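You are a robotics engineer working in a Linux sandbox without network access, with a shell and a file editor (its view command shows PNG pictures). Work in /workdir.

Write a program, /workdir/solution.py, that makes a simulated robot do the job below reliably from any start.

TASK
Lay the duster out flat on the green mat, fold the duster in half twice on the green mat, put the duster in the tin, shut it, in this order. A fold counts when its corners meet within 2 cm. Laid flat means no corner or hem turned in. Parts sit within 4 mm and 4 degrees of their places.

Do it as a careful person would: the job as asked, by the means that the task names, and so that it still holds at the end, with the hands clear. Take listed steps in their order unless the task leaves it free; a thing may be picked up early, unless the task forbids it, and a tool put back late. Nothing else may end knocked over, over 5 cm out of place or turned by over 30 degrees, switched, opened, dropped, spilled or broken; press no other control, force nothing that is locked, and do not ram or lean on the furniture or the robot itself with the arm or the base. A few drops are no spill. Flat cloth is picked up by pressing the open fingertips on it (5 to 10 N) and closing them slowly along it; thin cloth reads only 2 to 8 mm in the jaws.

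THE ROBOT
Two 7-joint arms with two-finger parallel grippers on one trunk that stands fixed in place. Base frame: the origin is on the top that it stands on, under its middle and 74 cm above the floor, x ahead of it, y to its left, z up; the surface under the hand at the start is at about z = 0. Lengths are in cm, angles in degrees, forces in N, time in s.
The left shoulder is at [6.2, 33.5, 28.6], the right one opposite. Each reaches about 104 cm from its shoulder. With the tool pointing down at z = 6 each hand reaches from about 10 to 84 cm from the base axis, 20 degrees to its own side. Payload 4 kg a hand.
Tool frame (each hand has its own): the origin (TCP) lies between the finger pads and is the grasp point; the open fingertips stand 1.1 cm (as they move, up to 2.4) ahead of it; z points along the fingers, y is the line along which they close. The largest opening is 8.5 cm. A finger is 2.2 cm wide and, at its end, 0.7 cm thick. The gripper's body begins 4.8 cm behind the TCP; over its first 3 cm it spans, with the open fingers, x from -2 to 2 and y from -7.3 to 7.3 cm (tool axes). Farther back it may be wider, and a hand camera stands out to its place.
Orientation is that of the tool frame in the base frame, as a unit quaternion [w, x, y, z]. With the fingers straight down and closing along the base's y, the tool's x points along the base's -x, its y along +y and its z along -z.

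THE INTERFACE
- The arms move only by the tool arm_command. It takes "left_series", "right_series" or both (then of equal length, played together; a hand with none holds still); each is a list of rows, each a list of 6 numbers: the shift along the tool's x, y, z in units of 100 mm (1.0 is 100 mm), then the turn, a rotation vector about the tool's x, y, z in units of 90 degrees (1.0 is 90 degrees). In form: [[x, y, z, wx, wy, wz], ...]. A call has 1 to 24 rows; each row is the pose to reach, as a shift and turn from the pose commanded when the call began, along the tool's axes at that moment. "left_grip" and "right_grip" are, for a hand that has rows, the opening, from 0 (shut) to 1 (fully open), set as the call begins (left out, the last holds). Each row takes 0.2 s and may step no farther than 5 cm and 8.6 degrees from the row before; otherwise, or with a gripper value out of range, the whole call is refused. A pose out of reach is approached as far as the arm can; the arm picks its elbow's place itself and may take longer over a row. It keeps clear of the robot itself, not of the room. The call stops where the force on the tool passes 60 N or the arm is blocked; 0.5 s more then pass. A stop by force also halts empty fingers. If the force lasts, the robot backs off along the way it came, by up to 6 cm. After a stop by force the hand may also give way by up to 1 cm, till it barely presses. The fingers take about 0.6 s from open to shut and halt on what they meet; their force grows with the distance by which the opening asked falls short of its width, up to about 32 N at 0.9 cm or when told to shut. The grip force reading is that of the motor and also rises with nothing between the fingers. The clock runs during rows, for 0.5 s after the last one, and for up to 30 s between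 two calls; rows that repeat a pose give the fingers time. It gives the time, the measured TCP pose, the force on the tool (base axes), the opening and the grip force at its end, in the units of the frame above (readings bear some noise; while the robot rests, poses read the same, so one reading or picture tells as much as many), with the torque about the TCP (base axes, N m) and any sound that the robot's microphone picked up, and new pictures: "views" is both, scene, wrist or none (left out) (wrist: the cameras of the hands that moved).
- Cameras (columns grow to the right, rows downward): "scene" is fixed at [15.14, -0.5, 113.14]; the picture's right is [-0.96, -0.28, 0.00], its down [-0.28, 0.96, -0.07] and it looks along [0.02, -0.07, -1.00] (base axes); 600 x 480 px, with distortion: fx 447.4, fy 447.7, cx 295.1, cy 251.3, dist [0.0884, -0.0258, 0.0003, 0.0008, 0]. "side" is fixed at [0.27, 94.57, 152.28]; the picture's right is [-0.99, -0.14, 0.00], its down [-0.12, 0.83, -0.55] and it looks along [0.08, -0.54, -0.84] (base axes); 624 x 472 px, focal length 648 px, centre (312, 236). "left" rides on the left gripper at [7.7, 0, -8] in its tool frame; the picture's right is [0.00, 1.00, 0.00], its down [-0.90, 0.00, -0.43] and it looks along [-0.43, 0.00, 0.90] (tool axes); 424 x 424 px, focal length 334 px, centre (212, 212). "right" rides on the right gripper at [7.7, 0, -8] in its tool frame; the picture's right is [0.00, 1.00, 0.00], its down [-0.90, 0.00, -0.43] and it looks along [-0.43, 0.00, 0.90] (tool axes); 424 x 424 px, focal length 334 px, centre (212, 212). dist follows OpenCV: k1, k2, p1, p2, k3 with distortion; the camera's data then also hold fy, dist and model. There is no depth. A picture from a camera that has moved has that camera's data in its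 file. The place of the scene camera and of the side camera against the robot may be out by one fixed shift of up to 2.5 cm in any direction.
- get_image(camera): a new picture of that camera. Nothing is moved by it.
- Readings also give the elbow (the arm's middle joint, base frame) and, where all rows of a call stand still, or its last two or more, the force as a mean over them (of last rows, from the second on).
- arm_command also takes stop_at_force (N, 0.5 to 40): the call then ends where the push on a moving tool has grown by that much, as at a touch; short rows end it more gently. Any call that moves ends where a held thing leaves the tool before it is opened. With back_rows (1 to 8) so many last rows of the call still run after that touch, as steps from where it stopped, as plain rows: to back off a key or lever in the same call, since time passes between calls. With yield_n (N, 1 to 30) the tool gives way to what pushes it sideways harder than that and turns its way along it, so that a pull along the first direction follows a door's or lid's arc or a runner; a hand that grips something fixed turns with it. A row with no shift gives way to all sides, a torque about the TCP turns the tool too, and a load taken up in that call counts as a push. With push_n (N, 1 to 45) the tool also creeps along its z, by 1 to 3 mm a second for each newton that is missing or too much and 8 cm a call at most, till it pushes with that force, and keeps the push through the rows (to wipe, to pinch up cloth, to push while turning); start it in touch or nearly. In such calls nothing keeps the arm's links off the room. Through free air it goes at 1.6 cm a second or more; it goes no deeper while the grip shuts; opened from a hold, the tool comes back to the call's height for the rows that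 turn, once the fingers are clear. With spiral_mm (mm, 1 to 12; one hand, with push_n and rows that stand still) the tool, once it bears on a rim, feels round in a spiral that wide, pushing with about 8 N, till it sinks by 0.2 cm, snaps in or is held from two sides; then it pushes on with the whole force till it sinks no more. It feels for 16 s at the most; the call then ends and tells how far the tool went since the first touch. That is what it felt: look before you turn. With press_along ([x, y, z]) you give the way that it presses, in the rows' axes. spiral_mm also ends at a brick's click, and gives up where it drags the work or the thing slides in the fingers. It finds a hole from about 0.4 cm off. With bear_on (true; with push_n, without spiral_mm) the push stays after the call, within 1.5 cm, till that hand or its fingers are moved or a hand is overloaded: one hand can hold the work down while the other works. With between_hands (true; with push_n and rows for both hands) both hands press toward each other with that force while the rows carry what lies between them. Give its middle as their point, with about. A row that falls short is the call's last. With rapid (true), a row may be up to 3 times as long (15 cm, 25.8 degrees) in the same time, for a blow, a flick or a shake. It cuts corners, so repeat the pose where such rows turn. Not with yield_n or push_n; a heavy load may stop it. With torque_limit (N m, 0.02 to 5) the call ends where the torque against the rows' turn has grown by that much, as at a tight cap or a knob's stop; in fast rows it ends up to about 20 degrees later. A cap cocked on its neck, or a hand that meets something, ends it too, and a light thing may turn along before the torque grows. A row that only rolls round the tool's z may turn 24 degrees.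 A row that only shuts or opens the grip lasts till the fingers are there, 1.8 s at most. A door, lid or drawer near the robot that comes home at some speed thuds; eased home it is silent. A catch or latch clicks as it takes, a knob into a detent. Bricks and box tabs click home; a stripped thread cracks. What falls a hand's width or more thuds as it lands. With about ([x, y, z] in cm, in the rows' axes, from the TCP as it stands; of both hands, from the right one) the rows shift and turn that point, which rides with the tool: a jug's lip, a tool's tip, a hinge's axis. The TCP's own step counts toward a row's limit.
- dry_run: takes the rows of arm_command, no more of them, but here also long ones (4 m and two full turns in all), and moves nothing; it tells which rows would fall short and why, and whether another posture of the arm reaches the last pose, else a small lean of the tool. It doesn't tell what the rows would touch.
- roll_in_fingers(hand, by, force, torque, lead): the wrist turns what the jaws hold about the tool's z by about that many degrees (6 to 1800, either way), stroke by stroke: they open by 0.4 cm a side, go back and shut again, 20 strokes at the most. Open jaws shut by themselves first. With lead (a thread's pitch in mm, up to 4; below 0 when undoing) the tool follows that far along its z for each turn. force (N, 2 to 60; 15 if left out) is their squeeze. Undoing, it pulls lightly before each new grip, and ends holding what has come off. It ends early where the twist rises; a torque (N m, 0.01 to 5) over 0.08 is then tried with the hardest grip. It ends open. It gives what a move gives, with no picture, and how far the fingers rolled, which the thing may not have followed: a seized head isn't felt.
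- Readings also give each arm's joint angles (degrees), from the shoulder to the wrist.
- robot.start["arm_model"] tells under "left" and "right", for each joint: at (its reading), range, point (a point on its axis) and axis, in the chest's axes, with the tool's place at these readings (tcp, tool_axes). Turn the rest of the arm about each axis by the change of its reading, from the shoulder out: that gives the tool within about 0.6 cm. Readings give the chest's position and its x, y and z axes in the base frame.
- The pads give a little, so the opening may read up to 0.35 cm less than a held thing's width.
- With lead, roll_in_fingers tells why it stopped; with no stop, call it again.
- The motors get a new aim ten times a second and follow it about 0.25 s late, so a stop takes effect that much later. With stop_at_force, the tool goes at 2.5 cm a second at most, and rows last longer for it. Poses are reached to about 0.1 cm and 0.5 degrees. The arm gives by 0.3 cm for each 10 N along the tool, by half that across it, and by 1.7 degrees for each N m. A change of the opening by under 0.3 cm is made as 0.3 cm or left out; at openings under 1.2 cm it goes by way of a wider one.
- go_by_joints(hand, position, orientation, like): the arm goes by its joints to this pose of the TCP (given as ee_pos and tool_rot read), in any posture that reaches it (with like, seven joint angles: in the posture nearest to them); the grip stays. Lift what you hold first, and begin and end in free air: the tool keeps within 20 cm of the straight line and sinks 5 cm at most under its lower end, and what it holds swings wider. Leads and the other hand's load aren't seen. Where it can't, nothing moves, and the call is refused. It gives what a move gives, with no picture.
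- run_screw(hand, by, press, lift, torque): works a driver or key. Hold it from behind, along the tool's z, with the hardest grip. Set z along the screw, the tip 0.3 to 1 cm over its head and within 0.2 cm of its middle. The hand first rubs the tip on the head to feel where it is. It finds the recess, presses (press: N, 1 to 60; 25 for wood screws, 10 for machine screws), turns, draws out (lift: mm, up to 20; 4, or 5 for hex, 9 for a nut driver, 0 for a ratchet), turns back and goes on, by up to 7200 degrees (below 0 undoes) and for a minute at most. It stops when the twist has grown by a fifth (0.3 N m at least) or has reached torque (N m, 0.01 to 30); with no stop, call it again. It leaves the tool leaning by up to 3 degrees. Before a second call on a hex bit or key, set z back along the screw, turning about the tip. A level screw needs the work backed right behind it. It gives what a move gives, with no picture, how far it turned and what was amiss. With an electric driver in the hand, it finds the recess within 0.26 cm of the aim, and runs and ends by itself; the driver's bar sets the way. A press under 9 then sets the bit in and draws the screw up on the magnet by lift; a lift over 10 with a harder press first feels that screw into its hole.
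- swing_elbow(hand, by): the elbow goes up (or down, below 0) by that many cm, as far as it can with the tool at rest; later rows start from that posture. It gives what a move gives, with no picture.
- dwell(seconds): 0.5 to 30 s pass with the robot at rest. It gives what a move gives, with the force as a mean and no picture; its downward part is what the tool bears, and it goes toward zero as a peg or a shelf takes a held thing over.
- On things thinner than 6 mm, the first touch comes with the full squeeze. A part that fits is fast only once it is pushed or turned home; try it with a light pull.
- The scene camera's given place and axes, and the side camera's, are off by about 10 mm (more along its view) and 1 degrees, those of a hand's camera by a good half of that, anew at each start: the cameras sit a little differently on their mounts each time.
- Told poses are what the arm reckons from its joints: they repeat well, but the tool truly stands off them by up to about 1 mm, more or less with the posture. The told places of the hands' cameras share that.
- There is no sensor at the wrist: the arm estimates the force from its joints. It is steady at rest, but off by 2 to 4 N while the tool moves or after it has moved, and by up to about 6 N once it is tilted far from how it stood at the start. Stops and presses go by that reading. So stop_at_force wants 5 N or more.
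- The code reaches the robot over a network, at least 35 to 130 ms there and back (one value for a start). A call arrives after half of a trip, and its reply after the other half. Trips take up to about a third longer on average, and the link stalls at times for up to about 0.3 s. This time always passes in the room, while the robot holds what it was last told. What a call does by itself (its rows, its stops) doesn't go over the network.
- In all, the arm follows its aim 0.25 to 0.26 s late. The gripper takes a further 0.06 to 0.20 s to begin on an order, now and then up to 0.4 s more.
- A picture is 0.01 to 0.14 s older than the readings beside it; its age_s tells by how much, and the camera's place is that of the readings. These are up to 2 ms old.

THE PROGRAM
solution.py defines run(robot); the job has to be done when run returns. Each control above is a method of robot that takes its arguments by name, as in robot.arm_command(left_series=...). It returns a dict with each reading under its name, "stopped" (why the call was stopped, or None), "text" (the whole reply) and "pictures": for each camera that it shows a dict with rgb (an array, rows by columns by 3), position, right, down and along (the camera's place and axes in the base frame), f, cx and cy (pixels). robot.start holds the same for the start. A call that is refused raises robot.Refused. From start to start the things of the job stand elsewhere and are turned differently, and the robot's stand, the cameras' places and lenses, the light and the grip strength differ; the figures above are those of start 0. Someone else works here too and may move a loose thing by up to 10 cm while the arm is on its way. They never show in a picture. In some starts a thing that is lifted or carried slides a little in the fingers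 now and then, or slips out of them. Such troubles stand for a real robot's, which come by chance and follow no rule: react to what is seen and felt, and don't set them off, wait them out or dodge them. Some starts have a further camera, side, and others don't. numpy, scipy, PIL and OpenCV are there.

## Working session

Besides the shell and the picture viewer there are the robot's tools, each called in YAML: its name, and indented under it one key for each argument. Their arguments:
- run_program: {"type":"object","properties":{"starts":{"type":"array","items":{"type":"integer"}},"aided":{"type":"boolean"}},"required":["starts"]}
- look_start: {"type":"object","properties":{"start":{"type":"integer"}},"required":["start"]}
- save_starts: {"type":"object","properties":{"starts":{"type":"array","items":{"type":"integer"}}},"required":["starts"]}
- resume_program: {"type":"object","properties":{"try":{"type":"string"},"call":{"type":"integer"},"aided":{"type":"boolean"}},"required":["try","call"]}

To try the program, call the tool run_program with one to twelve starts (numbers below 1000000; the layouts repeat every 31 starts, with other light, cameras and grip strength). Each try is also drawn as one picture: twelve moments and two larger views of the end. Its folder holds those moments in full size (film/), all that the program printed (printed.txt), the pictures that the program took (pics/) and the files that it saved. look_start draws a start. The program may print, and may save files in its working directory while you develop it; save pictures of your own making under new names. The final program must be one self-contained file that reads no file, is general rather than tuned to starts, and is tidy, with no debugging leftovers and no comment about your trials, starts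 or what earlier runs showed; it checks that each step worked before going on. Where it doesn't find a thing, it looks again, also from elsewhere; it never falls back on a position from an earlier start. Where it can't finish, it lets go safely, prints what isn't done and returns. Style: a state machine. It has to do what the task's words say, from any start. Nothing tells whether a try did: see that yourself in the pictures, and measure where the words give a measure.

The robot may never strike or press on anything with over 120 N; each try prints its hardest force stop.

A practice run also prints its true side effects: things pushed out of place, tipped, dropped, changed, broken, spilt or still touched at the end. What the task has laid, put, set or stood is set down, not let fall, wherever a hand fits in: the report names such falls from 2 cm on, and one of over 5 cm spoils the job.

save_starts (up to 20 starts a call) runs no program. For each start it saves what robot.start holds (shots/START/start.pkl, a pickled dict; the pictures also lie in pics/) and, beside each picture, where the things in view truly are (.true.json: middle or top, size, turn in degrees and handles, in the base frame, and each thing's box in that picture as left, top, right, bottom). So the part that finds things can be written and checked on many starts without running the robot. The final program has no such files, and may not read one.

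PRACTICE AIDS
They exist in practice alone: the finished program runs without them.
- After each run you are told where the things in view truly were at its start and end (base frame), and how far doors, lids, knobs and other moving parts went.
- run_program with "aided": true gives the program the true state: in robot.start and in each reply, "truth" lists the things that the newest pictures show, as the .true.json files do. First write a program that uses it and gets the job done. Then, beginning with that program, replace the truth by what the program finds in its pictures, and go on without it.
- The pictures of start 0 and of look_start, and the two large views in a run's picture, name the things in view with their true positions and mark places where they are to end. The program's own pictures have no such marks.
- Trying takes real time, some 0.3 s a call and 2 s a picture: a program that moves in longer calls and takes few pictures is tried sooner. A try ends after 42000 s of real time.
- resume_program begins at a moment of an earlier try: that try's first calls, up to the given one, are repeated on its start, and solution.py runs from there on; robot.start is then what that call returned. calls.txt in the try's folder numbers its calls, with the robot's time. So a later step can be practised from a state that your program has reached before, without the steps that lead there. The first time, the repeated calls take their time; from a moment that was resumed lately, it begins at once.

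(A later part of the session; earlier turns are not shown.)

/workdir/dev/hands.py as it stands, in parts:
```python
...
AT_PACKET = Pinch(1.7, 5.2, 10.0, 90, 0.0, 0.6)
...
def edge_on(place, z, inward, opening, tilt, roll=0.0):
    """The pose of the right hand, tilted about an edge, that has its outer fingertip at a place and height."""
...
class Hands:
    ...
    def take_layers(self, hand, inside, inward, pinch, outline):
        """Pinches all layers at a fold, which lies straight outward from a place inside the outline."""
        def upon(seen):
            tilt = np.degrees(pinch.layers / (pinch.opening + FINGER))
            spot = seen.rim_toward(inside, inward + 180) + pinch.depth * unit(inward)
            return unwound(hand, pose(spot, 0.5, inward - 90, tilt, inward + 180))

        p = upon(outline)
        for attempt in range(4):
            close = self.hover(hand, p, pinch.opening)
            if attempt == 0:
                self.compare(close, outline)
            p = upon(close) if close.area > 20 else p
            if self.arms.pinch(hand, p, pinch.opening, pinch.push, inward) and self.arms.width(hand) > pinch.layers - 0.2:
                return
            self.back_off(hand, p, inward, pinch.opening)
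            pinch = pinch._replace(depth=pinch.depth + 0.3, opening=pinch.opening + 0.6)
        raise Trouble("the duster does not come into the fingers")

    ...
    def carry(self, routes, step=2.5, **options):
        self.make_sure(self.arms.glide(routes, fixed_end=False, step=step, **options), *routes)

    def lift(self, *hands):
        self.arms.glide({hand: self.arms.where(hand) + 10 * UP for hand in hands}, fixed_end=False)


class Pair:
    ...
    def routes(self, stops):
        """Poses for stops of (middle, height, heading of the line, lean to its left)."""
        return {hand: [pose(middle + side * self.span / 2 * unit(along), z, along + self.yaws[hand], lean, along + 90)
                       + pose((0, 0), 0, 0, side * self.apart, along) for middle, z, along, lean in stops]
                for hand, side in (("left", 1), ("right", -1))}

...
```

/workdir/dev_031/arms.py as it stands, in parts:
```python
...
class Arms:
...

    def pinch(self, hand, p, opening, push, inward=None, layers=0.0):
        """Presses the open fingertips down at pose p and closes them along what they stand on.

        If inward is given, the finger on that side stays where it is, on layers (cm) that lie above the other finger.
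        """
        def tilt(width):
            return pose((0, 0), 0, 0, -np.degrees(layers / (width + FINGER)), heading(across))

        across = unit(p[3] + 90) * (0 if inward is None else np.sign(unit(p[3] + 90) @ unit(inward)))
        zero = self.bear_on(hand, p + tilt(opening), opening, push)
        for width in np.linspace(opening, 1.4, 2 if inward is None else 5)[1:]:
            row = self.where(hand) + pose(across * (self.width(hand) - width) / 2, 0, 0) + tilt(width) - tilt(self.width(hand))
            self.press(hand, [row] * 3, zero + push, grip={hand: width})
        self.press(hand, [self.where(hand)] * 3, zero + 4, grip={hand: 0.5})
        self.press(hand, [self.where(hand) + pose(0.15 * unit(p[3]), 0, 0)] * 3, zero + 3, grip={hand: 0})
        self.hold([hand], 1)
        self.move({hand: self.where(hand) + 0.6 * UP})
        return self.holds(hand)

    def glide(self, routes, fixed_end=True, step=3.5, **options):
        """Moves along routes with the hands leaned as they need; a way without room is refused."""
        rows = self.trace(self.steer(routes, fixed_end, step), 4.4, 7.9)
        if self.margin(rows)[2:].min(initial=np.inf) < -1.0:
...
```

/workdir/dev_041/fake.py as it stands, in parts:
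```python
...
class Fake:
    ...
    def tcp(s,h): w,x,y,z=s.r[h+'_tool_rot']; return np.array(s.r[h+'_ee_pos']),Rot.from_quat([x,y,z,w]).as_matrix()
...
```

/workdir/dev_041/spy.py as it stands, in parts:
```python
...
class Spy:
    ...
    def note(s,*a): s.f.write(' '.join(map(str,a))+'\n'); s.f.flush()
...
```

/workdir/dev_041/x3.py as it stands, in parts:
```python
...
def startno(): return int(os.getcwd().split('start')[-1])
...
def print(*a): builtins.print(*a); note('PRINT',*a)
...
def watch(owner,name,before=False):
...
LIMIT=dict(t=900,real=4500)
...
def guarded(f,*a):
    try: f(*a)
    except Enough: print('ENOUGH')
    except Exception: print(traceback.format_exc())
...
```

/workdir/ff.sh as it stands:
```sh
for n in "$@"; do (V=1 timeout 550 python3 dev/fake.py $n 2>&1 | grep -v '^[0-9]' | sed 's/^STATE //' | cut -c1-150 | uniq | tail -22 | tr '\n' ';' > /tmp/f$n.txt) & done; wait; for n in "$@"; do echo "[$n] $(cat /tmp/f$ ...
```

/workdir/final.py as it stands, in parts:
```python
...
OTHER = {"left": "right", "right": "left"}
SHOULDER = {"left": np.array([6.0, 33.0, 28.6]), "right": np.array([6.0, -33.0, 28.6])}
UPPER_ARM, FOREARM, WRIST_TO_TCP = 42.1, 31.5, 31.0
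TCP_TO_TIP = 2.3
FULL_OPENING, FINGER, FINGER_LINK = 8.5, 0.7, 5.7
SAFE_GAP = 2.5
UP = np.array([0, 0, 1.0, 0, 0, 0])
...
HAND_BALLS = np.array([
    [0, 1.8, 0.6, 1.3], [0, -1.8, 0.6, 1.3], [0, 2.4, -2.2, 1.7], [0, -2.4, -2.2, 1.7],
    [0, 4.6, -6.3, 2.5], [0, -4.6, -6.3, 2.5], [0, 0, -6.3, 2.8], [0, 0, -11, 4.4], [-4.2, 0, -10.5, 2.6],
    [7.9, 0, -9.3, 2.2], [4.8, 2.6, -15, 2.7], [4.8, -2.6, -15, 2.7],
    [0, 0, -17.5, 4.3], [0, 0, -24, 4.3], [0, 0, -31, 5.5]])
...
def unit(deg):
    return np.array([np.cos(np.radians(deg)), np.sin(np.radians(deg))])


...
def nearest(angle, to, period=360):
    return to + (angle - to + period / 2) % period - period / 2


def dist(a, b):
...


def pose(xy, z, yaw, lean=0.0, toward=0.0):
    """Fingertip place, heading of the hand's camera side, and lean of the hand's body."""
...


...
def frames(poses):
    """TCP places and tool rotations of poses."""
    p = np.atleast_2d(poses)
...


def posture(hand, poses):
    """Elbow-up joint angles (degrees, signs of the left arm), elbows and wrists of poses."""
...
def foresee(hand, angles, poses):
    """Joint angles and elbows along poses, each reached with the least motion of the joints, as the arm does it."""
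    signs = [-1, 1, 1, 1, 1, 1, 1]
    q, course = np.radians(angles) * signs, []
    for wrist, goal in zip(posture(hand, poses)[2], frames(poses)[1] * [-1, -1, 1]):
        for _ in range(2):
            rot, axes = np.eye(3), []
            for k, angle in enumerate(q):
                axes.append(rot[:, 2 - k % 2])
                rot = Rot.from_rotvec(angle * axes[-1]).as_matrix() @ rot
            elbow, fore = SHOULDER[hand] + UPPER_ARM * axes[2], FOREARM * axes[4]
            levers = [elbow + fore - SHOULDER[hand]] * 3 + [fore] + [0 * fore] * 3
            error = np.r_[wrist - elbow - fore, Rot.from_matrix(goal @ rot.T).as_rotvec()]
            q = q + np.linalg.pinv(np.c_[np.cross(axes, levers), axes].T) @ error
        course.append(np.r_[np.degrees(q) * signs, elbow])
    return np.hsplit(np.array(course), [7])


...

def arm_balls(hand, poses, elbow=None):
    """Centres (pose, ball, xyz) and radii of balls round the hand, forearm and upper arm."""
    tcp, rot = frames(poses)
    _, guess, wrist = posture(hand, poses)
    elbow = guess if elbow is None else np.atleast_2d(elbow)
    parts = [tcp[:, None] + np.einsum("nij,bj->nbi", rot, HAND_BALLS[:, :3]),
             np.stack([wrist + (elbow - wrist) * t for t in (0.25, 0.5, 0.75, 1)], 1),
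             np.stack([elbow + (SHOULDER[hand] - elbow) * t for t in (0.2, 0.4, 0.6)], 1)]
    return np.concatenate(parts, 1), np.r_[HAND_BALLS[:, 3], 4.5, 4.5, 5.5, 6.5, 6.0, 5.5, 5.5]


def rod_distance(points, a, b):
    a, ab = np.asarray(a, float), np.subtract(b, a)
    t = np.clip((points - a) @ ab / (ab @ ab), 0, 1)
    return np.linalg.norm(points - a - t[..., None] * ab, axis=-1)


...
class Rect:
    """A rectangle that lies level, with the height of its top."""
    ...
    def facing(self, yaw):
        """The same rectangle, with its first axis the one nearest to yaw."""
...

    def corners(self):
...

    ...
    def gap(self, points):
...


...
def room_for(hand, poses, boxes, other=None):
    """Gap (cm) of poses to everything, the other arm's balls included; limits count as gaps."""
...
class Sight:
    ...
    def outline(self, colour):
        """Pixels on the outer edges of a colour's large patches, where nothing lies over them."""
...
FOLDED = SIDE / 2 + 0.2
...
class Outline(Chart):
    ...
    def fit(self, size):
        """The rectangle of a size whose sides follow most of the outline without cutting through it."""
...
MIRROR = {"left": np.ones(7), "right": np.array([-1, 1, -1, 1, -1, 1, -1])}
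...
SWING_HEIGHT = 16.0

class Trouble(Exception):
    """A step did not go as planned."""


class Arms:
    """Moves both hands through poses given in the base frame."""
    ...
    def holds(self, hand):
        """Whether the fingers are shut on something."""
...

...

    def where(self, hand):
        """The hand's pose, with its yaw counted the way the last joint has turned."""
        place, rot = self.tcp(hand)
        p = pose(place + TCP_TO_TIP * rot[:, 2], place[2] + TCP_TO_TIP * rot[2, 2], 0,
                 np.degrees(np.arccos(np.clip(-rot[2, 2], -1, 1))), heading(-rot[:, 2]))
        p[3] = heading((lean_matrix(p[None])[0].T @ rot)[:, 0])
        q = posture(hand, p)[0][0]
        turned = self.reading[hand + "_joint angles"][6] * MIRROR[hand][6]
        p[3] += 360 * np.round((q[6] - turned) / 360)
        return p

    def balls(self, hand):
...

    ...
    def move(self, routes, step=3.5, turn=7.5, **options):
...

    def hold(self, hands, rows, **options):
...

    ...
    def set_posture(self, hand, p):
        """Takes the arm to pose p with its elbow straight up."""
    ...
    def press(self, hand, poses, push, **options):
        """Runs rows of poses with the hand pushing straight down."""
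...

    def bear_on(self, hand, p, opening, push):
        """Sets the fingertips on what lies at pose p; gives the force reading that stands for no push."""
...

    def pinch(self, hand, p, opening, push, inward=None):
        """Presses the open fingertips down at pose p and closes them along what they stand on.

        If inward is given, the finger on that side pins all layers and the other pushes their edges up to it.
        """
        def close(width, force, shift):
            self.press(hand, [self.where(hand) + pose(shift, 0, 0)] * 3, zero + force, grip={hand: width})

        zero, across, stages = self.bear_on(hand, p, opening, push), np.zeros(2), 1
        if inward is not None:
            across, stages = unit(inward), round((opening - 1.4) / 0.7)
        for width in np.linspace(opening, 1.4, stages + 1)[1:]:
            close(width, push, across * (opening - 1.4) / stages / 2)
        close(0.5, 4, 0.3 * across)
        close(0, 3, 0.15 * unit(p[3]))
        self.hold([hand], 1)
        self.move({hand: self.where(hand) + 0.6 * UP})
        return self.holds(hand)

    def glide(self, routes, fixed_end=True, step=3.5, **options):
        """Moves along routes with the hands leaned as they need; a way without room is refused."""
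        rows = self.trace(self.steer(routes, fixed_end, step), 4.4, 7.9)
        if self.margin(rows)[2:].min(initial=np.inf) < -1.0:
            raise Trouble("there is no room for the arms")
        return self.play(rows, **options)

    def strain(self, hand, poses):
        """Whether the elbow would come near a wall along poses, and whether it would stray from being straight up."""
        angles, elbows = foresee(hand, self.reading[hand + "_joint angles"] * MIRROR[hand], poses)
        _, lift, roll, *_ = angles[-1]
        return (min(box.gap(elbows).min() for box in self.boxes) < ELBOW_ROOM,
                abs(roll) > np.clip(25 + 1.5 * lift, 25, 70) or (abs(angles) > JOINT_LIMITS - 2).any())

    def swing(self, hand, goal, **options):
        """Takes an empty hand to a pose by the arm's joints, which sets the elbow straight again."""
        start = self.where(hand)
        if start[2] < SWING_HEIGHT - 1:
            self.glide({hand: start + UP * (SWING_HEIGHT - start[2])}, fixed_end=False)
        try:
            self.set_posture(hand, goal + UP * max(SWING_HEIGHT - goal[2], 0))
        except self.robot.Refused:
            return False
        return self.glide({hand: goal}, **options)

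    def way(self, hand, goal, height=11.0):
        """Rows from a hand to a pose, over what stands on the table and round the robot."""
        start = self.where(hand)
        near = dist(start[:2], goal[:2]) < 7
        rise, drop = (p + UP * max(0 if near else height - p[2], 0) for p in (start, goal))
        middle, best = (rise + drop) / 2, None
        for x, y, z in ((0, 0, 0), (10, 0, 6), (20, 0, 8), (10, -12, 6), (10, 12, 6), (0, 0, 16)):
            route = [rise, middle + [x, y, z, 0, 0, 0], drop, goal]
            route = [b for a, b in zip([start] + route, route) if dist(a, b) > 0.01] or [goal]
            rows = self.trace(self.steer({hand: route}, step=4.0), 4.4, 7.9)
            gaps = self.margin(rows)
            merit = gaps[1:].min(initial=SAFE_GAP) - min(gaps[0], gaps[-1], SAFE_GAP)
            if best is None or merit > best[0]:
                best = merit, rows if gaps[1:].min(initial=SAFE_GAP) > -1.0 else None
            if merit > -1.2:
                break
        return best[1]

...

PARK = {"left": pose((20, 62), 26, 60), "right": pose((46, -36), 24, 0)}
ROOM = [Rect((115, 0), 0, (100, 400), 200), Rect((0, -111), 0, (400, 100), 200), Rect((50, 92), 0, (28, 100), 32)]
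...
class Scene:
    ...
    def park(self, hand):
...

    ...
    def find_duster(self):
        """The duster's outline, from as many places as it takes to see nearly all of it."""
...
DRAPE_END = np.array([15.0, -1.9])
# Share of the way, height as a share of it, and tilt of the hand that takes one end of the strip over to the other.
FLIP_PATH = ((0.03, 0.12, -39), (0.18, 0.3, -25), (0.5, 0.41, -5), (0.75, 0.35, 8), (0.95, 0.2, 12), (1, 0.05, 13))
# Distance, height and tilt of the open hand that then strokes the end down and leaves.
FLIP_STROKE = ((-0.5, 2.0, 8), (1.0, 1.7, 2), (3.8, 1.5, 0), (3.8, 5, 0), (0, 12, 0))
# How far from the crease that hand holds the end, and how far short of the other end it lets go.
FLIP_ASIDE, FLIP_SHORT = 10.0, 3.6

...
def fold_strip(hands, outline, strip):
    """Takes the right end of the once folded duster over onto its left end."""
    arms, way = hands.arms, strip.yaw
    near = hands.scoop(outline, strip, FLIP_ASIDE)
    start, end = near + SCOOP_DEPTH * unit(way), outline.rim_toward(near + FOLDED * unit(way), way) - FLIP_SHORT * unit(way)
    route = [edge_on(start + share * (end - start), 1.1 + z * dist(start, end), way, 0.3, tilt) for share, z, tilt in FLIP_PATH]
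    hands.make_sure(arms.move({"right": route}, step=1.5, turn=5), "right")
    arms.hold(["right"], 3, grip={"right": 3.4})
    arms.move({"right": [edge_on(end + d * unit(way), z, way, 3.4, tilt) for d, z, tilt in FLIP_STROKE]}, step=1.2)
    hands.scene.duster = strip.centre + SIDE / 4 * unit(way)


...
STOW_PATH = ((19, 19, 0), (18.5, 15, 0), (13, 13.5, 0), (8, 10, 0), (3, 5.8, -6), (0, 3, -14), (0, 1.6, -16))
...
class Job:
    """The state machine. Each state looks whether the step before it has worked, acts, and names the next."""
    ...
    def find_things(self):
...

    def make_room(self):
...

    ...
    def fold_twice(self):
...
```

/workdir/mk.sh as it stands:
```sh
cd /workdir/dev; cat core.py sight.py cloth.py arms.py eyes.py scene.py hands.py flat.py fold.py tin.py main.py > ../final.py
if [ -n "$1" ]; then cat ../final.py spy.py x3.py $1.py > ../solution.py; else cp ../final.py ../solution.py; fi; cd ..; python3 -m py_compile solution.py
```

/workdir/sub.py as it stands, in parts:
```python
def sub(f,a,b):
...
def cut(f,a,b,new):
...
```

View /workdir/m.png

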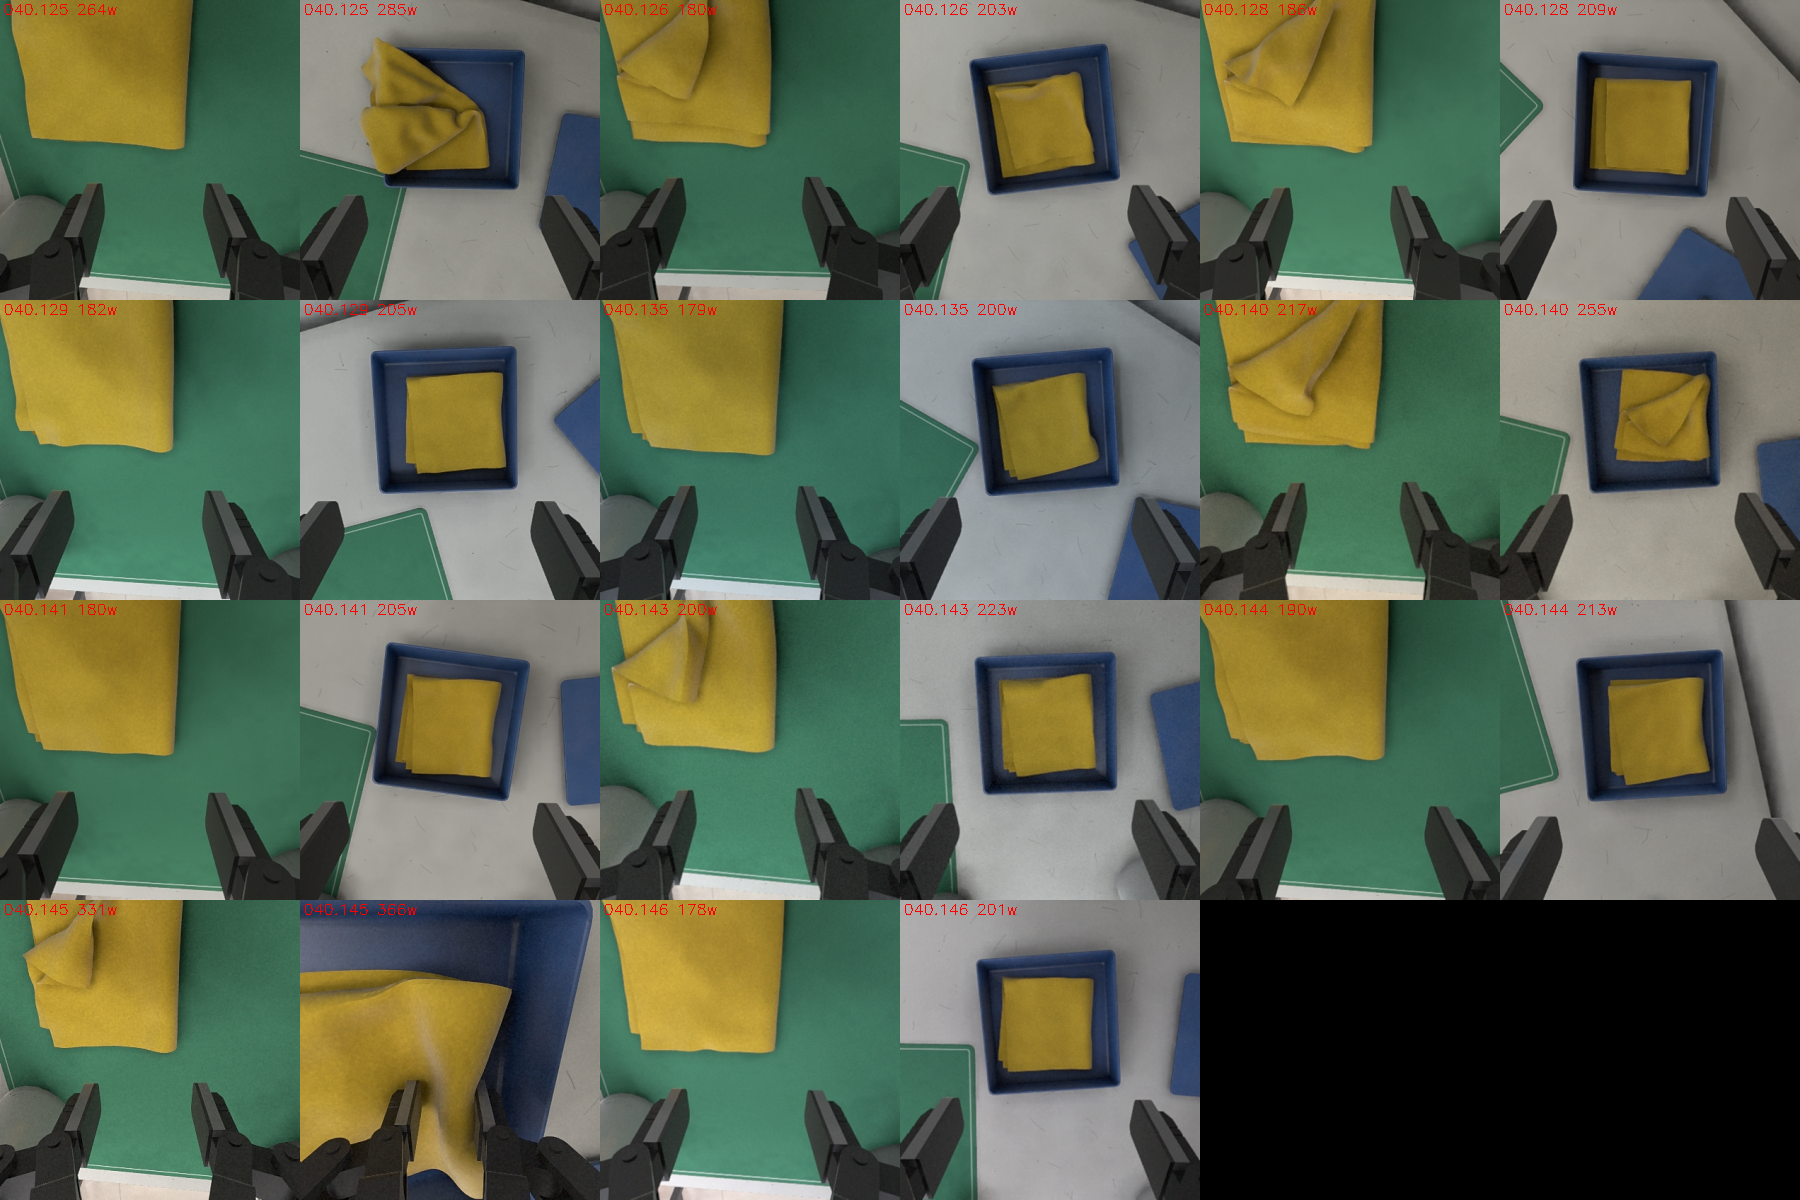

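```bash
cd /workdir && cat > e3.py <<'EOF'
from sub import *
cut('core','def arm_balls(','def rod_distance(','''def balls_round(hand, tcp, rot, elbow):
    """Centres (pose, ball, xyz) and radii of balls round the hand, forearm and upper arm."""
    wrist = tcp - WRIST_TO_TCP * rot[:, :, 2]
    parts = [tcp[:, None] + np.einsum("nij,bj->nbi", rot, HAND_BALLS[:, :3]),
             np.stack([wrist + (elbow - wrist) * t for t in (0.25, 0.5, 0.75, 1)], 1),
             np.stack([elbow + (SHOULDER[hand] - elbow) * t for t in (0.2, 0.4, 0.6)], 1)]
    return np.concatenate(parts, 1), np.r_[HAND_BALLS[:, 3], 4.5, 4.5, 5.5, 6.5, 6.0, 5.5, 5.5]


def arm_balls(hand, poses, elbow=None):
    return balls_round(hand, *frames(poses), posture(hand, poses)[1] if elbow is None else np.atleast_2d(elbow))


def swept_balls(hand, stops):
    """Balls round the arm while its joints turn evenly from one set of angles to the next."""
    q = np.linspace(stops[:-1], stops[1:], 20).reshape(-1, 7) * JOINT_SIGNS
    upper = Rot.from_euler("ZYZ", q[:, :3], degrees=True)
    fore = upper * Rot.from_euler("YZ", q[:, 3:5], degrees=True)
    rot = (fore * Rot.from_euler("YZ", q[:, 5:], degrees=True)).as_matrix() * [-1, -1, 1]
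    elbow = SHOULDER[hand] + upper.apply([0, 0, UPPER_ARM])
    return balls_round(hand, elbow + fore.apply([0, 0, FOREARM]) + WRIST_TO_TCP * rot[:, :, 2], rot, elbow)


''')
sub('core','''    signs = [-1, 1, 1, 1, 1, 1, 1]
    q, course = np.radians(angles) * signs, []''','''    q, course = np.radians(angles) * JOINT_SIGNS, []''')
sub('core','np.degrees(q) * signs, elbow','np.degrees(q) * JOINT_SIGNS, elbow')
sub('core','TCP_TO_TIP = 2.3\n','JOINT_SIGNS = np.array([-1, 1, 1, 1, 1, 1, 1])\nTCP_TO_TIP = 2.3\n')
cut('arms','    def swing(','    def way(','''    def swing(self, hand, goal, **options):
        """Takes an empty hand to a pose by the arm's joints, which sets the elbow straight again."""
        def room(stops):
            centres, radii = swept_balls(hand, np.vstack([self.angles(hand), posture(hand, stops)[0]]))
            gaps = [(box.gap(centres) - radii).min() for box in self.boxes]
            return min(2.0, *gaps, *room_for(hand, stops, self.boxes, self.balls(OTHER[hand]))[:-1])

        start = self.where(hand)
        if start[2] < SWING_HEIGHT - 1:
            self.glide({hand: start + UP * (SWING_HEIGHT - start[2])}, fixed_end=False)
        end = goal + UP * max(SWING_HEIGHT - goal[2], 0)
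        middle = (self.where(hand) + end) / 2
        stops = max([[end]] + [[middle + pose((x, 0), z, 0), end] for z in (4, 14) for x in (0, 8, -8)], key=room)
        if room(stops) < 0:
            return False
        try:
            for stop in stops:
                self.set_posture(hand, stop)
        except self.robot.Refused:
            return False
        return self.glide({hand: goal}, **options)

''')
sub('arms','''    def where(self, hand):''','''    def angles(self, hand):
        return self.reading[hand + "_joint angles"] * MIRROR[hand]

    def where(self, hand):''')
sub('arms','''        q = posture(hand, p)[0][0]
        turned = self.reading[hand + "_joint angles"][6] * MIRROR[hand][6]
        p[3] += 360 * np.round((q[6] - turned) / 360)
''','''        p[3] += 360 * np.round((posture(hand, p)[0][0, 6] - self.angles(hand)[6]) / 360)
''')
sub('arms','foresee(hand, self.reading[hand + "_joint angles"] * MIRROR[hand], poses)','foresee(hand, self.angles(hand), poses)')
sub('scene','"left": pose((20, 62), 26, 60)','"left": pose((20, 62), 31, 60)')
cut('arms','    def pinch(','    def glide(','''    def pinch(self, hand, p, opening, push, inward=None, layers=0.0):
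        """Presses the open fingertips down at pose p and closes them along what they stand on.

        If inward is given, the finger on that side pins the layers and the other pushes their edges up to it.
        """
        def close(width, force, shift, tilt=0.0):
            change = np.r_[shift, 0, 0, -tilt * across]
            self.press(hand, [self.where(hand) + change] * 3, zero + force, grip={hand: width})

        zero, across, stages = self.bear_on(hand, p, opening, push), np.zeros(2), 1
        if inward is not None:
            across, stages = unit(inward), round((opening - 1.4) / 0.7)
        widths = np.linspace(opening, 1.4, stages + 1)
        for width, tilt in zip(widths[1:], np.diff(step_tilt(layers, widths))):
            close(width, push, across * (opening - 1.4) / stages / 2, tilt)
        close(0.5, 4, 0.3 * across)
        close(0, 3, 0.15 * unit(p[3]))
        self.hold([hand], 1)
        self.move({hand: self.where(hand) + 0.6 * UP})
        return self.holds(hand)

''')
sub('arms','''class Trouble(''','''def step_tilt(step, opening):
    """The tilt at which one fingertip stands higher than the other by a step."""
    return np.degrees(step / (opening + FINGER))


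class Trouble(''')
sub('hands','''            tilt = np.degrees(pinch.layers / (pinch.opening + FINGER))
''','')
sub('hands','inward - 90, tilt, inward + 180))','inward - 90, step_tilt(pinch.layers, pinch.opening), inward + 180))')
sub('hands','''            if self.arms.pinch(hand, p, pinch.opening, pinch.push, inward) and self.arms.width(hand) > pinch.layers - 0.2:
''','''            held = self.arms.pinch(hand, p, pinch.opening, pinch.push, inward, pinch.layers)
            if held and self.arms.width(hand) > pinch.layers / 4:
''')
sub('fold','''# Share of the way, height as a share of it, and tilt of the hand that takes one end of the strip over to the other.
FLIP_PATH = ((0.03, 0.12, -39), (0.18, 0.3, -25), (0.5, 0.41, -5), (0.75, 0.35, 8), (0.95, 0.2, 12), (1, 0.05, 13))
''','''# Share of the way, height, tilt and roll of the hand that takes one end of the strip over to the other.
# The roll puts the crease's corner ahead, so that it falls forward.
FLIP_PATH = ((0.03, 3.6, -39, 4), (0.2, 7.6, -25, 16), (0.56, 11.0, -5, 28), (0.84, 9.2, 8, 26), (1.02, 5.3, 12, 12),
             (1, 2.1, 13, 0))
''')
sub('fold','FLIP_ASIDE, FLIP_SHORT = 10.0, 3.6','FLIP_ASIDE, FLIP_SHORT = 9.0, 5.1')
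sub('fold','edge_on(start + share * (end - start), 1.1 + z * dist(start, end), way, 0.3, tilt) for share, z, tilt in FLIP_PATH]','edge_on(start + share * (end - start), z, way, 0.3, tilt, roll) for share, z, tilt, roll in FLIP_PATH]')
EOF
python3 e3.py; cat > dev/st8.py <<'EOF'

STARTS=[int(s) for s in '125 126 128 129 135 139 140 141 143 144 145 146'.split()]
def idx(): return STARTS.index(startno()) if startno() in STARTS else startno()%12
LIMIT.update(t=900,real=3900)
_begin=begin
def begin(robot):
    global FLIP_ASIDE,FLIP_PATH
    v=idx()%3
    if v==1: FLIP_ASIDE=10.
    if v==2: FLIP_PATH=[(a,b,c,0) for a,b,c,d in FLIP_PATH]
    return _begin(robot)
watch(None,'straighten_strip',True)
_mv=Arms.move
def mv(self,routes,*a,**k):
    if VIEWS and k.get('turn')==5 and k.get('step')==1.5 and len(routes.get('right',()))==6 and LIMIT.get('look') and np.ndim(routes['right'])==2:
        R=routes['right']; return all([_mv(self,{'right':R[i:j]},*a,**k,views='both') for i,j in((0,2),(2,3),(3,4),(4,6))])
    return _mv(self,routes,*a,**k)
Arms.move=mv
def looking(name,level):
    f=getattr(Job,name)
    def g(self):
        LIMIT['look']=level; note('>> V aside',FLIP_ASIDE,'layers',FLIP_PATH[2][3])
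        try: return f(self)
        finally: LIMIT['look']=0
    setattr(Job,name,g)
looking('fold_twice',2)
def start_over(self):
    print('START OVER'); raise Enough
Job.start_over=start_over
PV=[(.5,3.4),(1.1,4.6),(1.6,5.4),(1.9,6.2)]
def trial(self):
    hands,arms,scene,hand=self.hands,self.arms,self.scene,'right'; scene.park('left')
    for k in range(4):
        if _tm.time()-self.robot.t0>LIMIT['real']: break
        note('>> P begin'); outline=scene.find_duster(); packet=outline.fit((FOLDED,FOLDED)).facing(scene.mat.yaw-90)
        d,o=PV[(idx()+k*(1 if idx()//4%2 else 3))%4]; pinch=AT_PACKET._replace(depth=d,opening=o)
        hands.take_layers(hand,packet.centre,packet.yaw+180,pinch,outline); note('>> P held',round(d+o/2,1),arms.width(hand))
        last=min(FOLDED/2+.7-d-o/2,4.2); p=arms.where(hand); grip=nearest(90,p[3]-packet.yaw,180)
        hands.carry({hand:[pose(p[:2]-back*unit(packet.yaw),z,p[3])+[0,0,0,0,*(share*p[4:])] for back,z,share in((1,5,.7),(3,11,.3),(3,17,0))]},views='both' if VIEWS else 'none')
        way=nearest(-90,packet.yaw); c=np.array([23.,15.]); end=c+last*unit(way)
        route=[pose(end-b*unit(way),z,way+grip,l,way) for b,z,l in STOW_PATH[2:]]
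        hands.carry({hand:[route[0]+2*UP]+route},step=1.4,stop_at_force=12)
        arms.move({hand:[arms.where(hand)+pose(1.2*unit(way),.3,0)]*3},grip={hand:arms.width(hand)+2.4}); hands.lift(hand); scene.duster=c
        if os.environ.get('V'): self.robot._r.poly=Rect(c,0,14.2).corners()
    note('>> P begin'); scene.find_duster(); raise Enough
Job.check_folds=trial
if os.environ.get('V')=='2':
    def run(robot):
        job=begin(robot); job.find_things(); job.make_room(); job.scene.duster=np.array([24,15.]); job.fold_twice(); job.scene.duster=np.array([24,22.])
        job.robot._r.poly=Rect((24.7,22),0,14.2).corners(); guarded(job.check_folds)
EOF
sh mk.sh st8; for n in 0 1 2; do V=2 python3 dev/fake.py $n 24.7 15 0 14 27.8 2>&1 | grep -v ' -1\.[0-9] ' | tail -25 | cut -c1-200; echo; done; sed -n 1,200p dev/fake.py | grep -n -E 'go_by|chdir|log' 
```

```text
STATE find_things 0 0
STATE make_room 22 31.4
26 2 0.1 [('r', [38, -2, 5, 54, 0, 0], 0.1, 30)]
26 3 -0.7 [('r', [38, -2, 4, 54, 0, 0], -0.7, 29)]
STATE fold_twice 31 45.2
49 5 0.4 [('r', [25, 7, 3, 38, 17, -44], 3.9, 11)]
50 0 0.4 [('l', [30, 5, 6, -25, 14, 34], 7.2, 11), ('r', [25, 7, 3, 35, 17, -44], 3.9, 10)]
ENOUGH
sim 228 cpu 9

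STATE find_things 0 0
STATE make_room 22 31.4
26 2 0.1 [('r', [35, -8, 5, 104, 0, 0], 0.1, 23)]
26 3 -0.7 [('r', [35, -8, 4, 104, 0, 0], -0.7, 22)]
STATE fold_twice 31 45.0
49 5 0.4 [('r', [25, 7, 3, 38, 17, -44], 3.9, 10)]
50 0 0.5 [('l', [30, 5, 6, -25, 14, 34], 7.2, 11), ('r', [25, 7, 3, 35, 17, -44], 3.9, 10)]
50 7 0.4 [('l', [30, 4, 3, -25, 14, 34], 4.9, 13), ('r', [22, 7, 3, 13, 17, -44], 3.9, 5)]
50 8 0.4 [('l', [31, 4, 3, -25, 14, 34], 4.5, 13), ('r', [22, 8, 3, 9, 17, -44], 3.9, 4)]
50 9 0.4 [('l', [31, 4, 3, -25, 14, 34], 4.1, 13), ('r', [22, 8, 3, 6, 17, -44], 3.9, 3)]
ENOUGH
sim 227 cpu 8

STATE find_things 0 0
STATE make_room 22 31.4
26 2 0.1 [('r', [34, -15, 5, 111, 0, 0], 0.1, 14)]
26 3 -0.7 [('r', [34, -15, 4, 111, 0, 0], -0.7, 13)]
STATE fold_twice 31 44.8
49 5 0.4 [('r', [25, 7, 3, 38, 17, -44], 3.9, 11)]
50 0 0.4 [('l', [30, 5, 6, -25, 14, 34], 7.2, 11), ('r', [25, 7, 3, 35, 17, -44], 3.9, 10)]
ENOUGH
sim 228 cpu 9

84:    def go_by_joints(s,hand,position,orientation,like):
90:    n=int(sys.argv[1]); d=f'/workdir/runs/fake_start{n}'; os.system(f'rm -rf {d}; mkdir -p {d}'); os.chdir(d)
```

```bash
cd /workdir && python3 sw.py fake | head -4; grep -E 'margin|go_b' runs/fake_start0/log.txt | sed -n 8,40p | cut -c1-140; sh mk.sh full; sh ff.sh 0 1; sh ff.sh 2 20; python3 sw.py fake | grep -E 'start(0|1|2|20) '; sh mk.sh st8
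```

```text
fake_start0 find_things:10l [25.0, 75.7, 5.1] z33 . . fold_twice:58l [19.7, 68.2, 3.1] z18 fold_twice:59l [28.2, 85.8, 3.4] z30
fake_start1 find_things:10l [25.0, 75.7, 5.1] z33 . . fold_twice:58l [19.7, 68.2, 3.1] z18 fold_twice:59l [28.2, 85.8, 3.4] z30
fake_start10 find_things:14l [24.2, 75.1, 2.6] z28 . . .
fake_start11 find_things:10l [23.9, 74.4, 2.4] z28 . . spread:36l [8.7, 35.6, -1.3] z28 spread:53l [22.5, 79.9, -2.5] z18 spread:88l [20.4, 84.7, -3.3] z18 . fold_twice:149l [16.1, 78.0, -4.0] z18 check_folds:174l [14.2, 53.8, -2.8] z18
  margin 11.3 at 0 of 30 {'right': [31.0, 4.0, 20.0, 165.0, 19.0, -5.0]}
20 go_b t=29.8 real=2 {'hand': 'right', 'position': [34.630545404187245, -25.11087413023189, 51.84890393010508]}  ['']
  margin 6.3 at 0 of 8 {'right': [44.0, -11.0, 25.0, 75.0, -5.0, -19.0]}
  margin 2.6 at 6 of 7 {'right': [38.0, -2.0, 7.0, 54.0, 0.0, 0.0]}
  margin -1.3 at 4 of 6 {'right': [38.0, -2.0, 2.0, 54.0, 0.0, 0.0]}
  margin -1.3 at 0 of 2 {'right': [38.0, -2.0, 2.0, 54.0, -0.0, 0.0]}
  margin -1.2 at 0 of 9 {'right': [44.0, -12.0, 3.0, 54.0, 0.0, 0.0]}
  margin -1.3 at 0 of 4 {'right': [44.0, -12.0, 2.0, 54.0, 0.0, 0.0]}
  margin -1.3 at 0 of 2 {'right': [44.0, -12.0, 2.0, 54.0, 0.0, 0.0]}
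  margin 0.6 at 0 of 3 {'right': [44.0, -12.0, 11.0, 54.0, 0.0, 0.0]}
  margin 8.7 at 0 of 12 {'right': [22.0, 11.0, 36.0, 60.0, -10.0, -17.0]}
  margin 6.1 at 10 of 11 {'right': [25.0, -9.0, 9.0, 34.0, 15.0, -12.0]}
  margin 0.6 at 17 of 18 {'left': [31.0, 2.0, 12.0, 0.0, 0.0, -3.0]}
  margin 0.6 at 0 of 1 {'left': [31.0, 2.0, 12.0, 0.0, 0.0, -3.0]}
  margin 0.7 at 3 of 5 {'left': [31.0, 2.0, 2.0, 0.0, 0.0, -3.0]}
  margin 0.8 at 0 of 6 {'left': [31.0, 2.0, -1.0, 0.0, 0.0, -3.0]}
  margin 0.9 at 0 of 3 {'left': [31.0, 3.0, 0.0, 0.0, 0.0, -7.0]}
  margin 2.0 at 0 of 16 {'left': [30.0, 5.0, 6.0, -25.0, 14.0, 34.0]}
  margin 3.3 at 7 of 8 {'right': [25.0, 2.0, 3.0, 38.0, 17.0, -44.0]}
  margin 0.4 at 5 of 6 {'right': [25.0, 7.0, 3.0, 38.0, 17.0, -44.0]}
  margin 0.4 at 0 of 10 {'left': [31.0, 4.0, 3.0, -25.0, 14.0, 34.0], 'right': [23.0, 8.0, 3.0, 6.0, 17.0, -44.0]}
58 go_b t=87.6 real=6 {'hand': 'left', 'position': [26.569896415174043, 36.51190013535012, 29.741323560495292]}  ['']
59 go_b t=87.6 real=6 {'hand': 'left', 'position': [20.0, 62.0, 33.3]}  ['']
  margin 3.3 at 0 of 24 {'right': [23.0, 24.0, 2.0, -2.0, 15.0, 13.0]}
  margin 4.9 at 1 of 17 {'right': [23.0, 26.0, 12.0, 0.0, 15.0, 0.0]}
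  margin 4.6 at 6 of 8 {'right': [20.0, 21.0, 36.0, 15.0, -19.0, -5.0]}
  margin 6.0 at 0 of 8 {'right': [20.0, 15.0, 12.0, 0.0, 0.0, -8.0]}
  margin 6.0 at 0 of 8 {'right': [25.0, 20.0, 17.0, 0.0, 0.0, 0.0]}
  margin 4.6 at 21 of 22 {'right': [23.0, 11.0, 2.0, -0.0, 0.0, 16.0]}
  margin 7.1 at 5 of 8 {'right': [19.0, 15.0, 36.0, 0.0, -20.0, 0.0]}
  margin 8.7 at 0 of 8 {'right': [18.0, 10.0, 12.0, 0.0, 0.0, -5.0]}
  margin 4.8 at 0 of 8 {'right': [23.0, 16.0, 17.0, 0.0, 0.0, 0.0]}
  margin 4.6 at 25 of 26 {'right': [23.0, 12.0, 2.0, 0.0, -0.0, 16.0]}
[0] find_things 0 0;make_room 22 31.4;make_room 31 45.2;spread 33 47.8;spread 53 75.6;spread 90 137.8;spread 104 158.8;fold_once 110 171.2;fold_twice 138 221.0;check_folds 175 276.4;put_back 177 279.4;put_back 186 294.8;stow 188 297.4;check_tin 211 335.6;shut 213 338.0;check_lid 224 354.4;sim 361 cpu 24;
[1] find_things 0 0;make_room 22 31.4;make_room 31 45.0;spread 33 47.6;spread 53 74.8;spread 90 136.0;spread 104 157.0;spread 117 181.8;fold_once 124 198.2;fold_twice 151 244.6;check_folds 188 300.2;put_back 190 303.2;put_back 199 318.6;stow 201 321.2;check_tin 224 360.6;shut 226 362.8;check_lid 237 378.2;sim 385 cpu 26;
[2] find_things 0 0;make_room 22 31.4;make_room 31 44.8;spread 33 47.4;spread 52 75.4;spread 89 136.8;spread 103 158.2;fold_once 109 170.6;fold_twice 136 219.4;check_folds 173 274.8;put_back 175 277.8;put_back 185 289.8;stow 187 292.4;check_tin 210 330.4;shut 212 332.6;check_lid 223 348.6;sim 355 cpu 25;
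[20] find_things 0 0;make_room 22 31.4;make_room 31 44.6;spread 33 47.2;spread 52 74.2;spread 89 136.0;spread 103 157.2;spread 116 181.4;fold_once 123 197.8;fold_twice 150 244.0;check_folds 187 299.6;put_back 189 302.6;put_back 198 316.8;stow 200 319.4;check_tin 223 357.4;shut 225 359.6;check_lid 235 378.0;sim 387 cpu 28;
fake_start0 find_things:10l [25.0, 75.7, 5.1] z33 . . spread:36l [27.4, 77.3, 4.9] z33 . spread:55l [23.8, 79.9, 1.2] z18 . spread:92l [23.4, 84.0, 0.9] z18 . fold_twice:140l [15.2, 77.8, 1.0] z18 . fold_twice:169l [20.1, 67.2, 3.3] z18 fold_twice:170l [28.0, 85.8, 3.4] z30 shut:214r [17.0, 5.5, 47.8] z23
fake_start1 find_things:10l [25.0, 75.7, 5.1] z33 . . spread:36l [26.7, 74.7, 4.3] z33 . spread:55l [23.4, 79.3, 1.0] z18 . spread:92l [23.4, 84.0, 0.9] z18 . fold_twice:153l [15.2, 77.8, 1.0] z18 . fold_twice:182l [19.5, 68.2, 3.5] z18 fold_twice:183l [27.7, 85.8, 3.8] z30 .
fake_start2 find_things:10l [24.8, 75.5, 5.1] z33 . . spread:36l [26.9, 75.2, 4.4] z33 . spread:54l [23.8, 79.9, 1.2] z18 . spread:91l [23.4, 84.0, 0.9] z18 . fold_twice:138l [15.2, 77.8, 1.0] z18 . fold_twice:167l [19.6, 68.2, 2.9] z19 fold_twice:168l [28.4, 85.7, 3.4] z30 . shut:213r [19.9, 5.2, 48.9] z23
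fake_start20 find_things:10l [25.0, 75.7, 5.1] z33 . . spread:36l [27.2, 77.2, 4.7] z33 . spread:54l [23.8, 79.9, 1.2] z18 . spread:91l [23.4, 84.0, 0.9] z18 . fold_twice:152l [15.2, 78.0, 1.1] z18 . fold_twice:181l [20.1, 67.2, 3.3] z18 fold_twice:182l [28.0, 85.8, 3.4] z30
```

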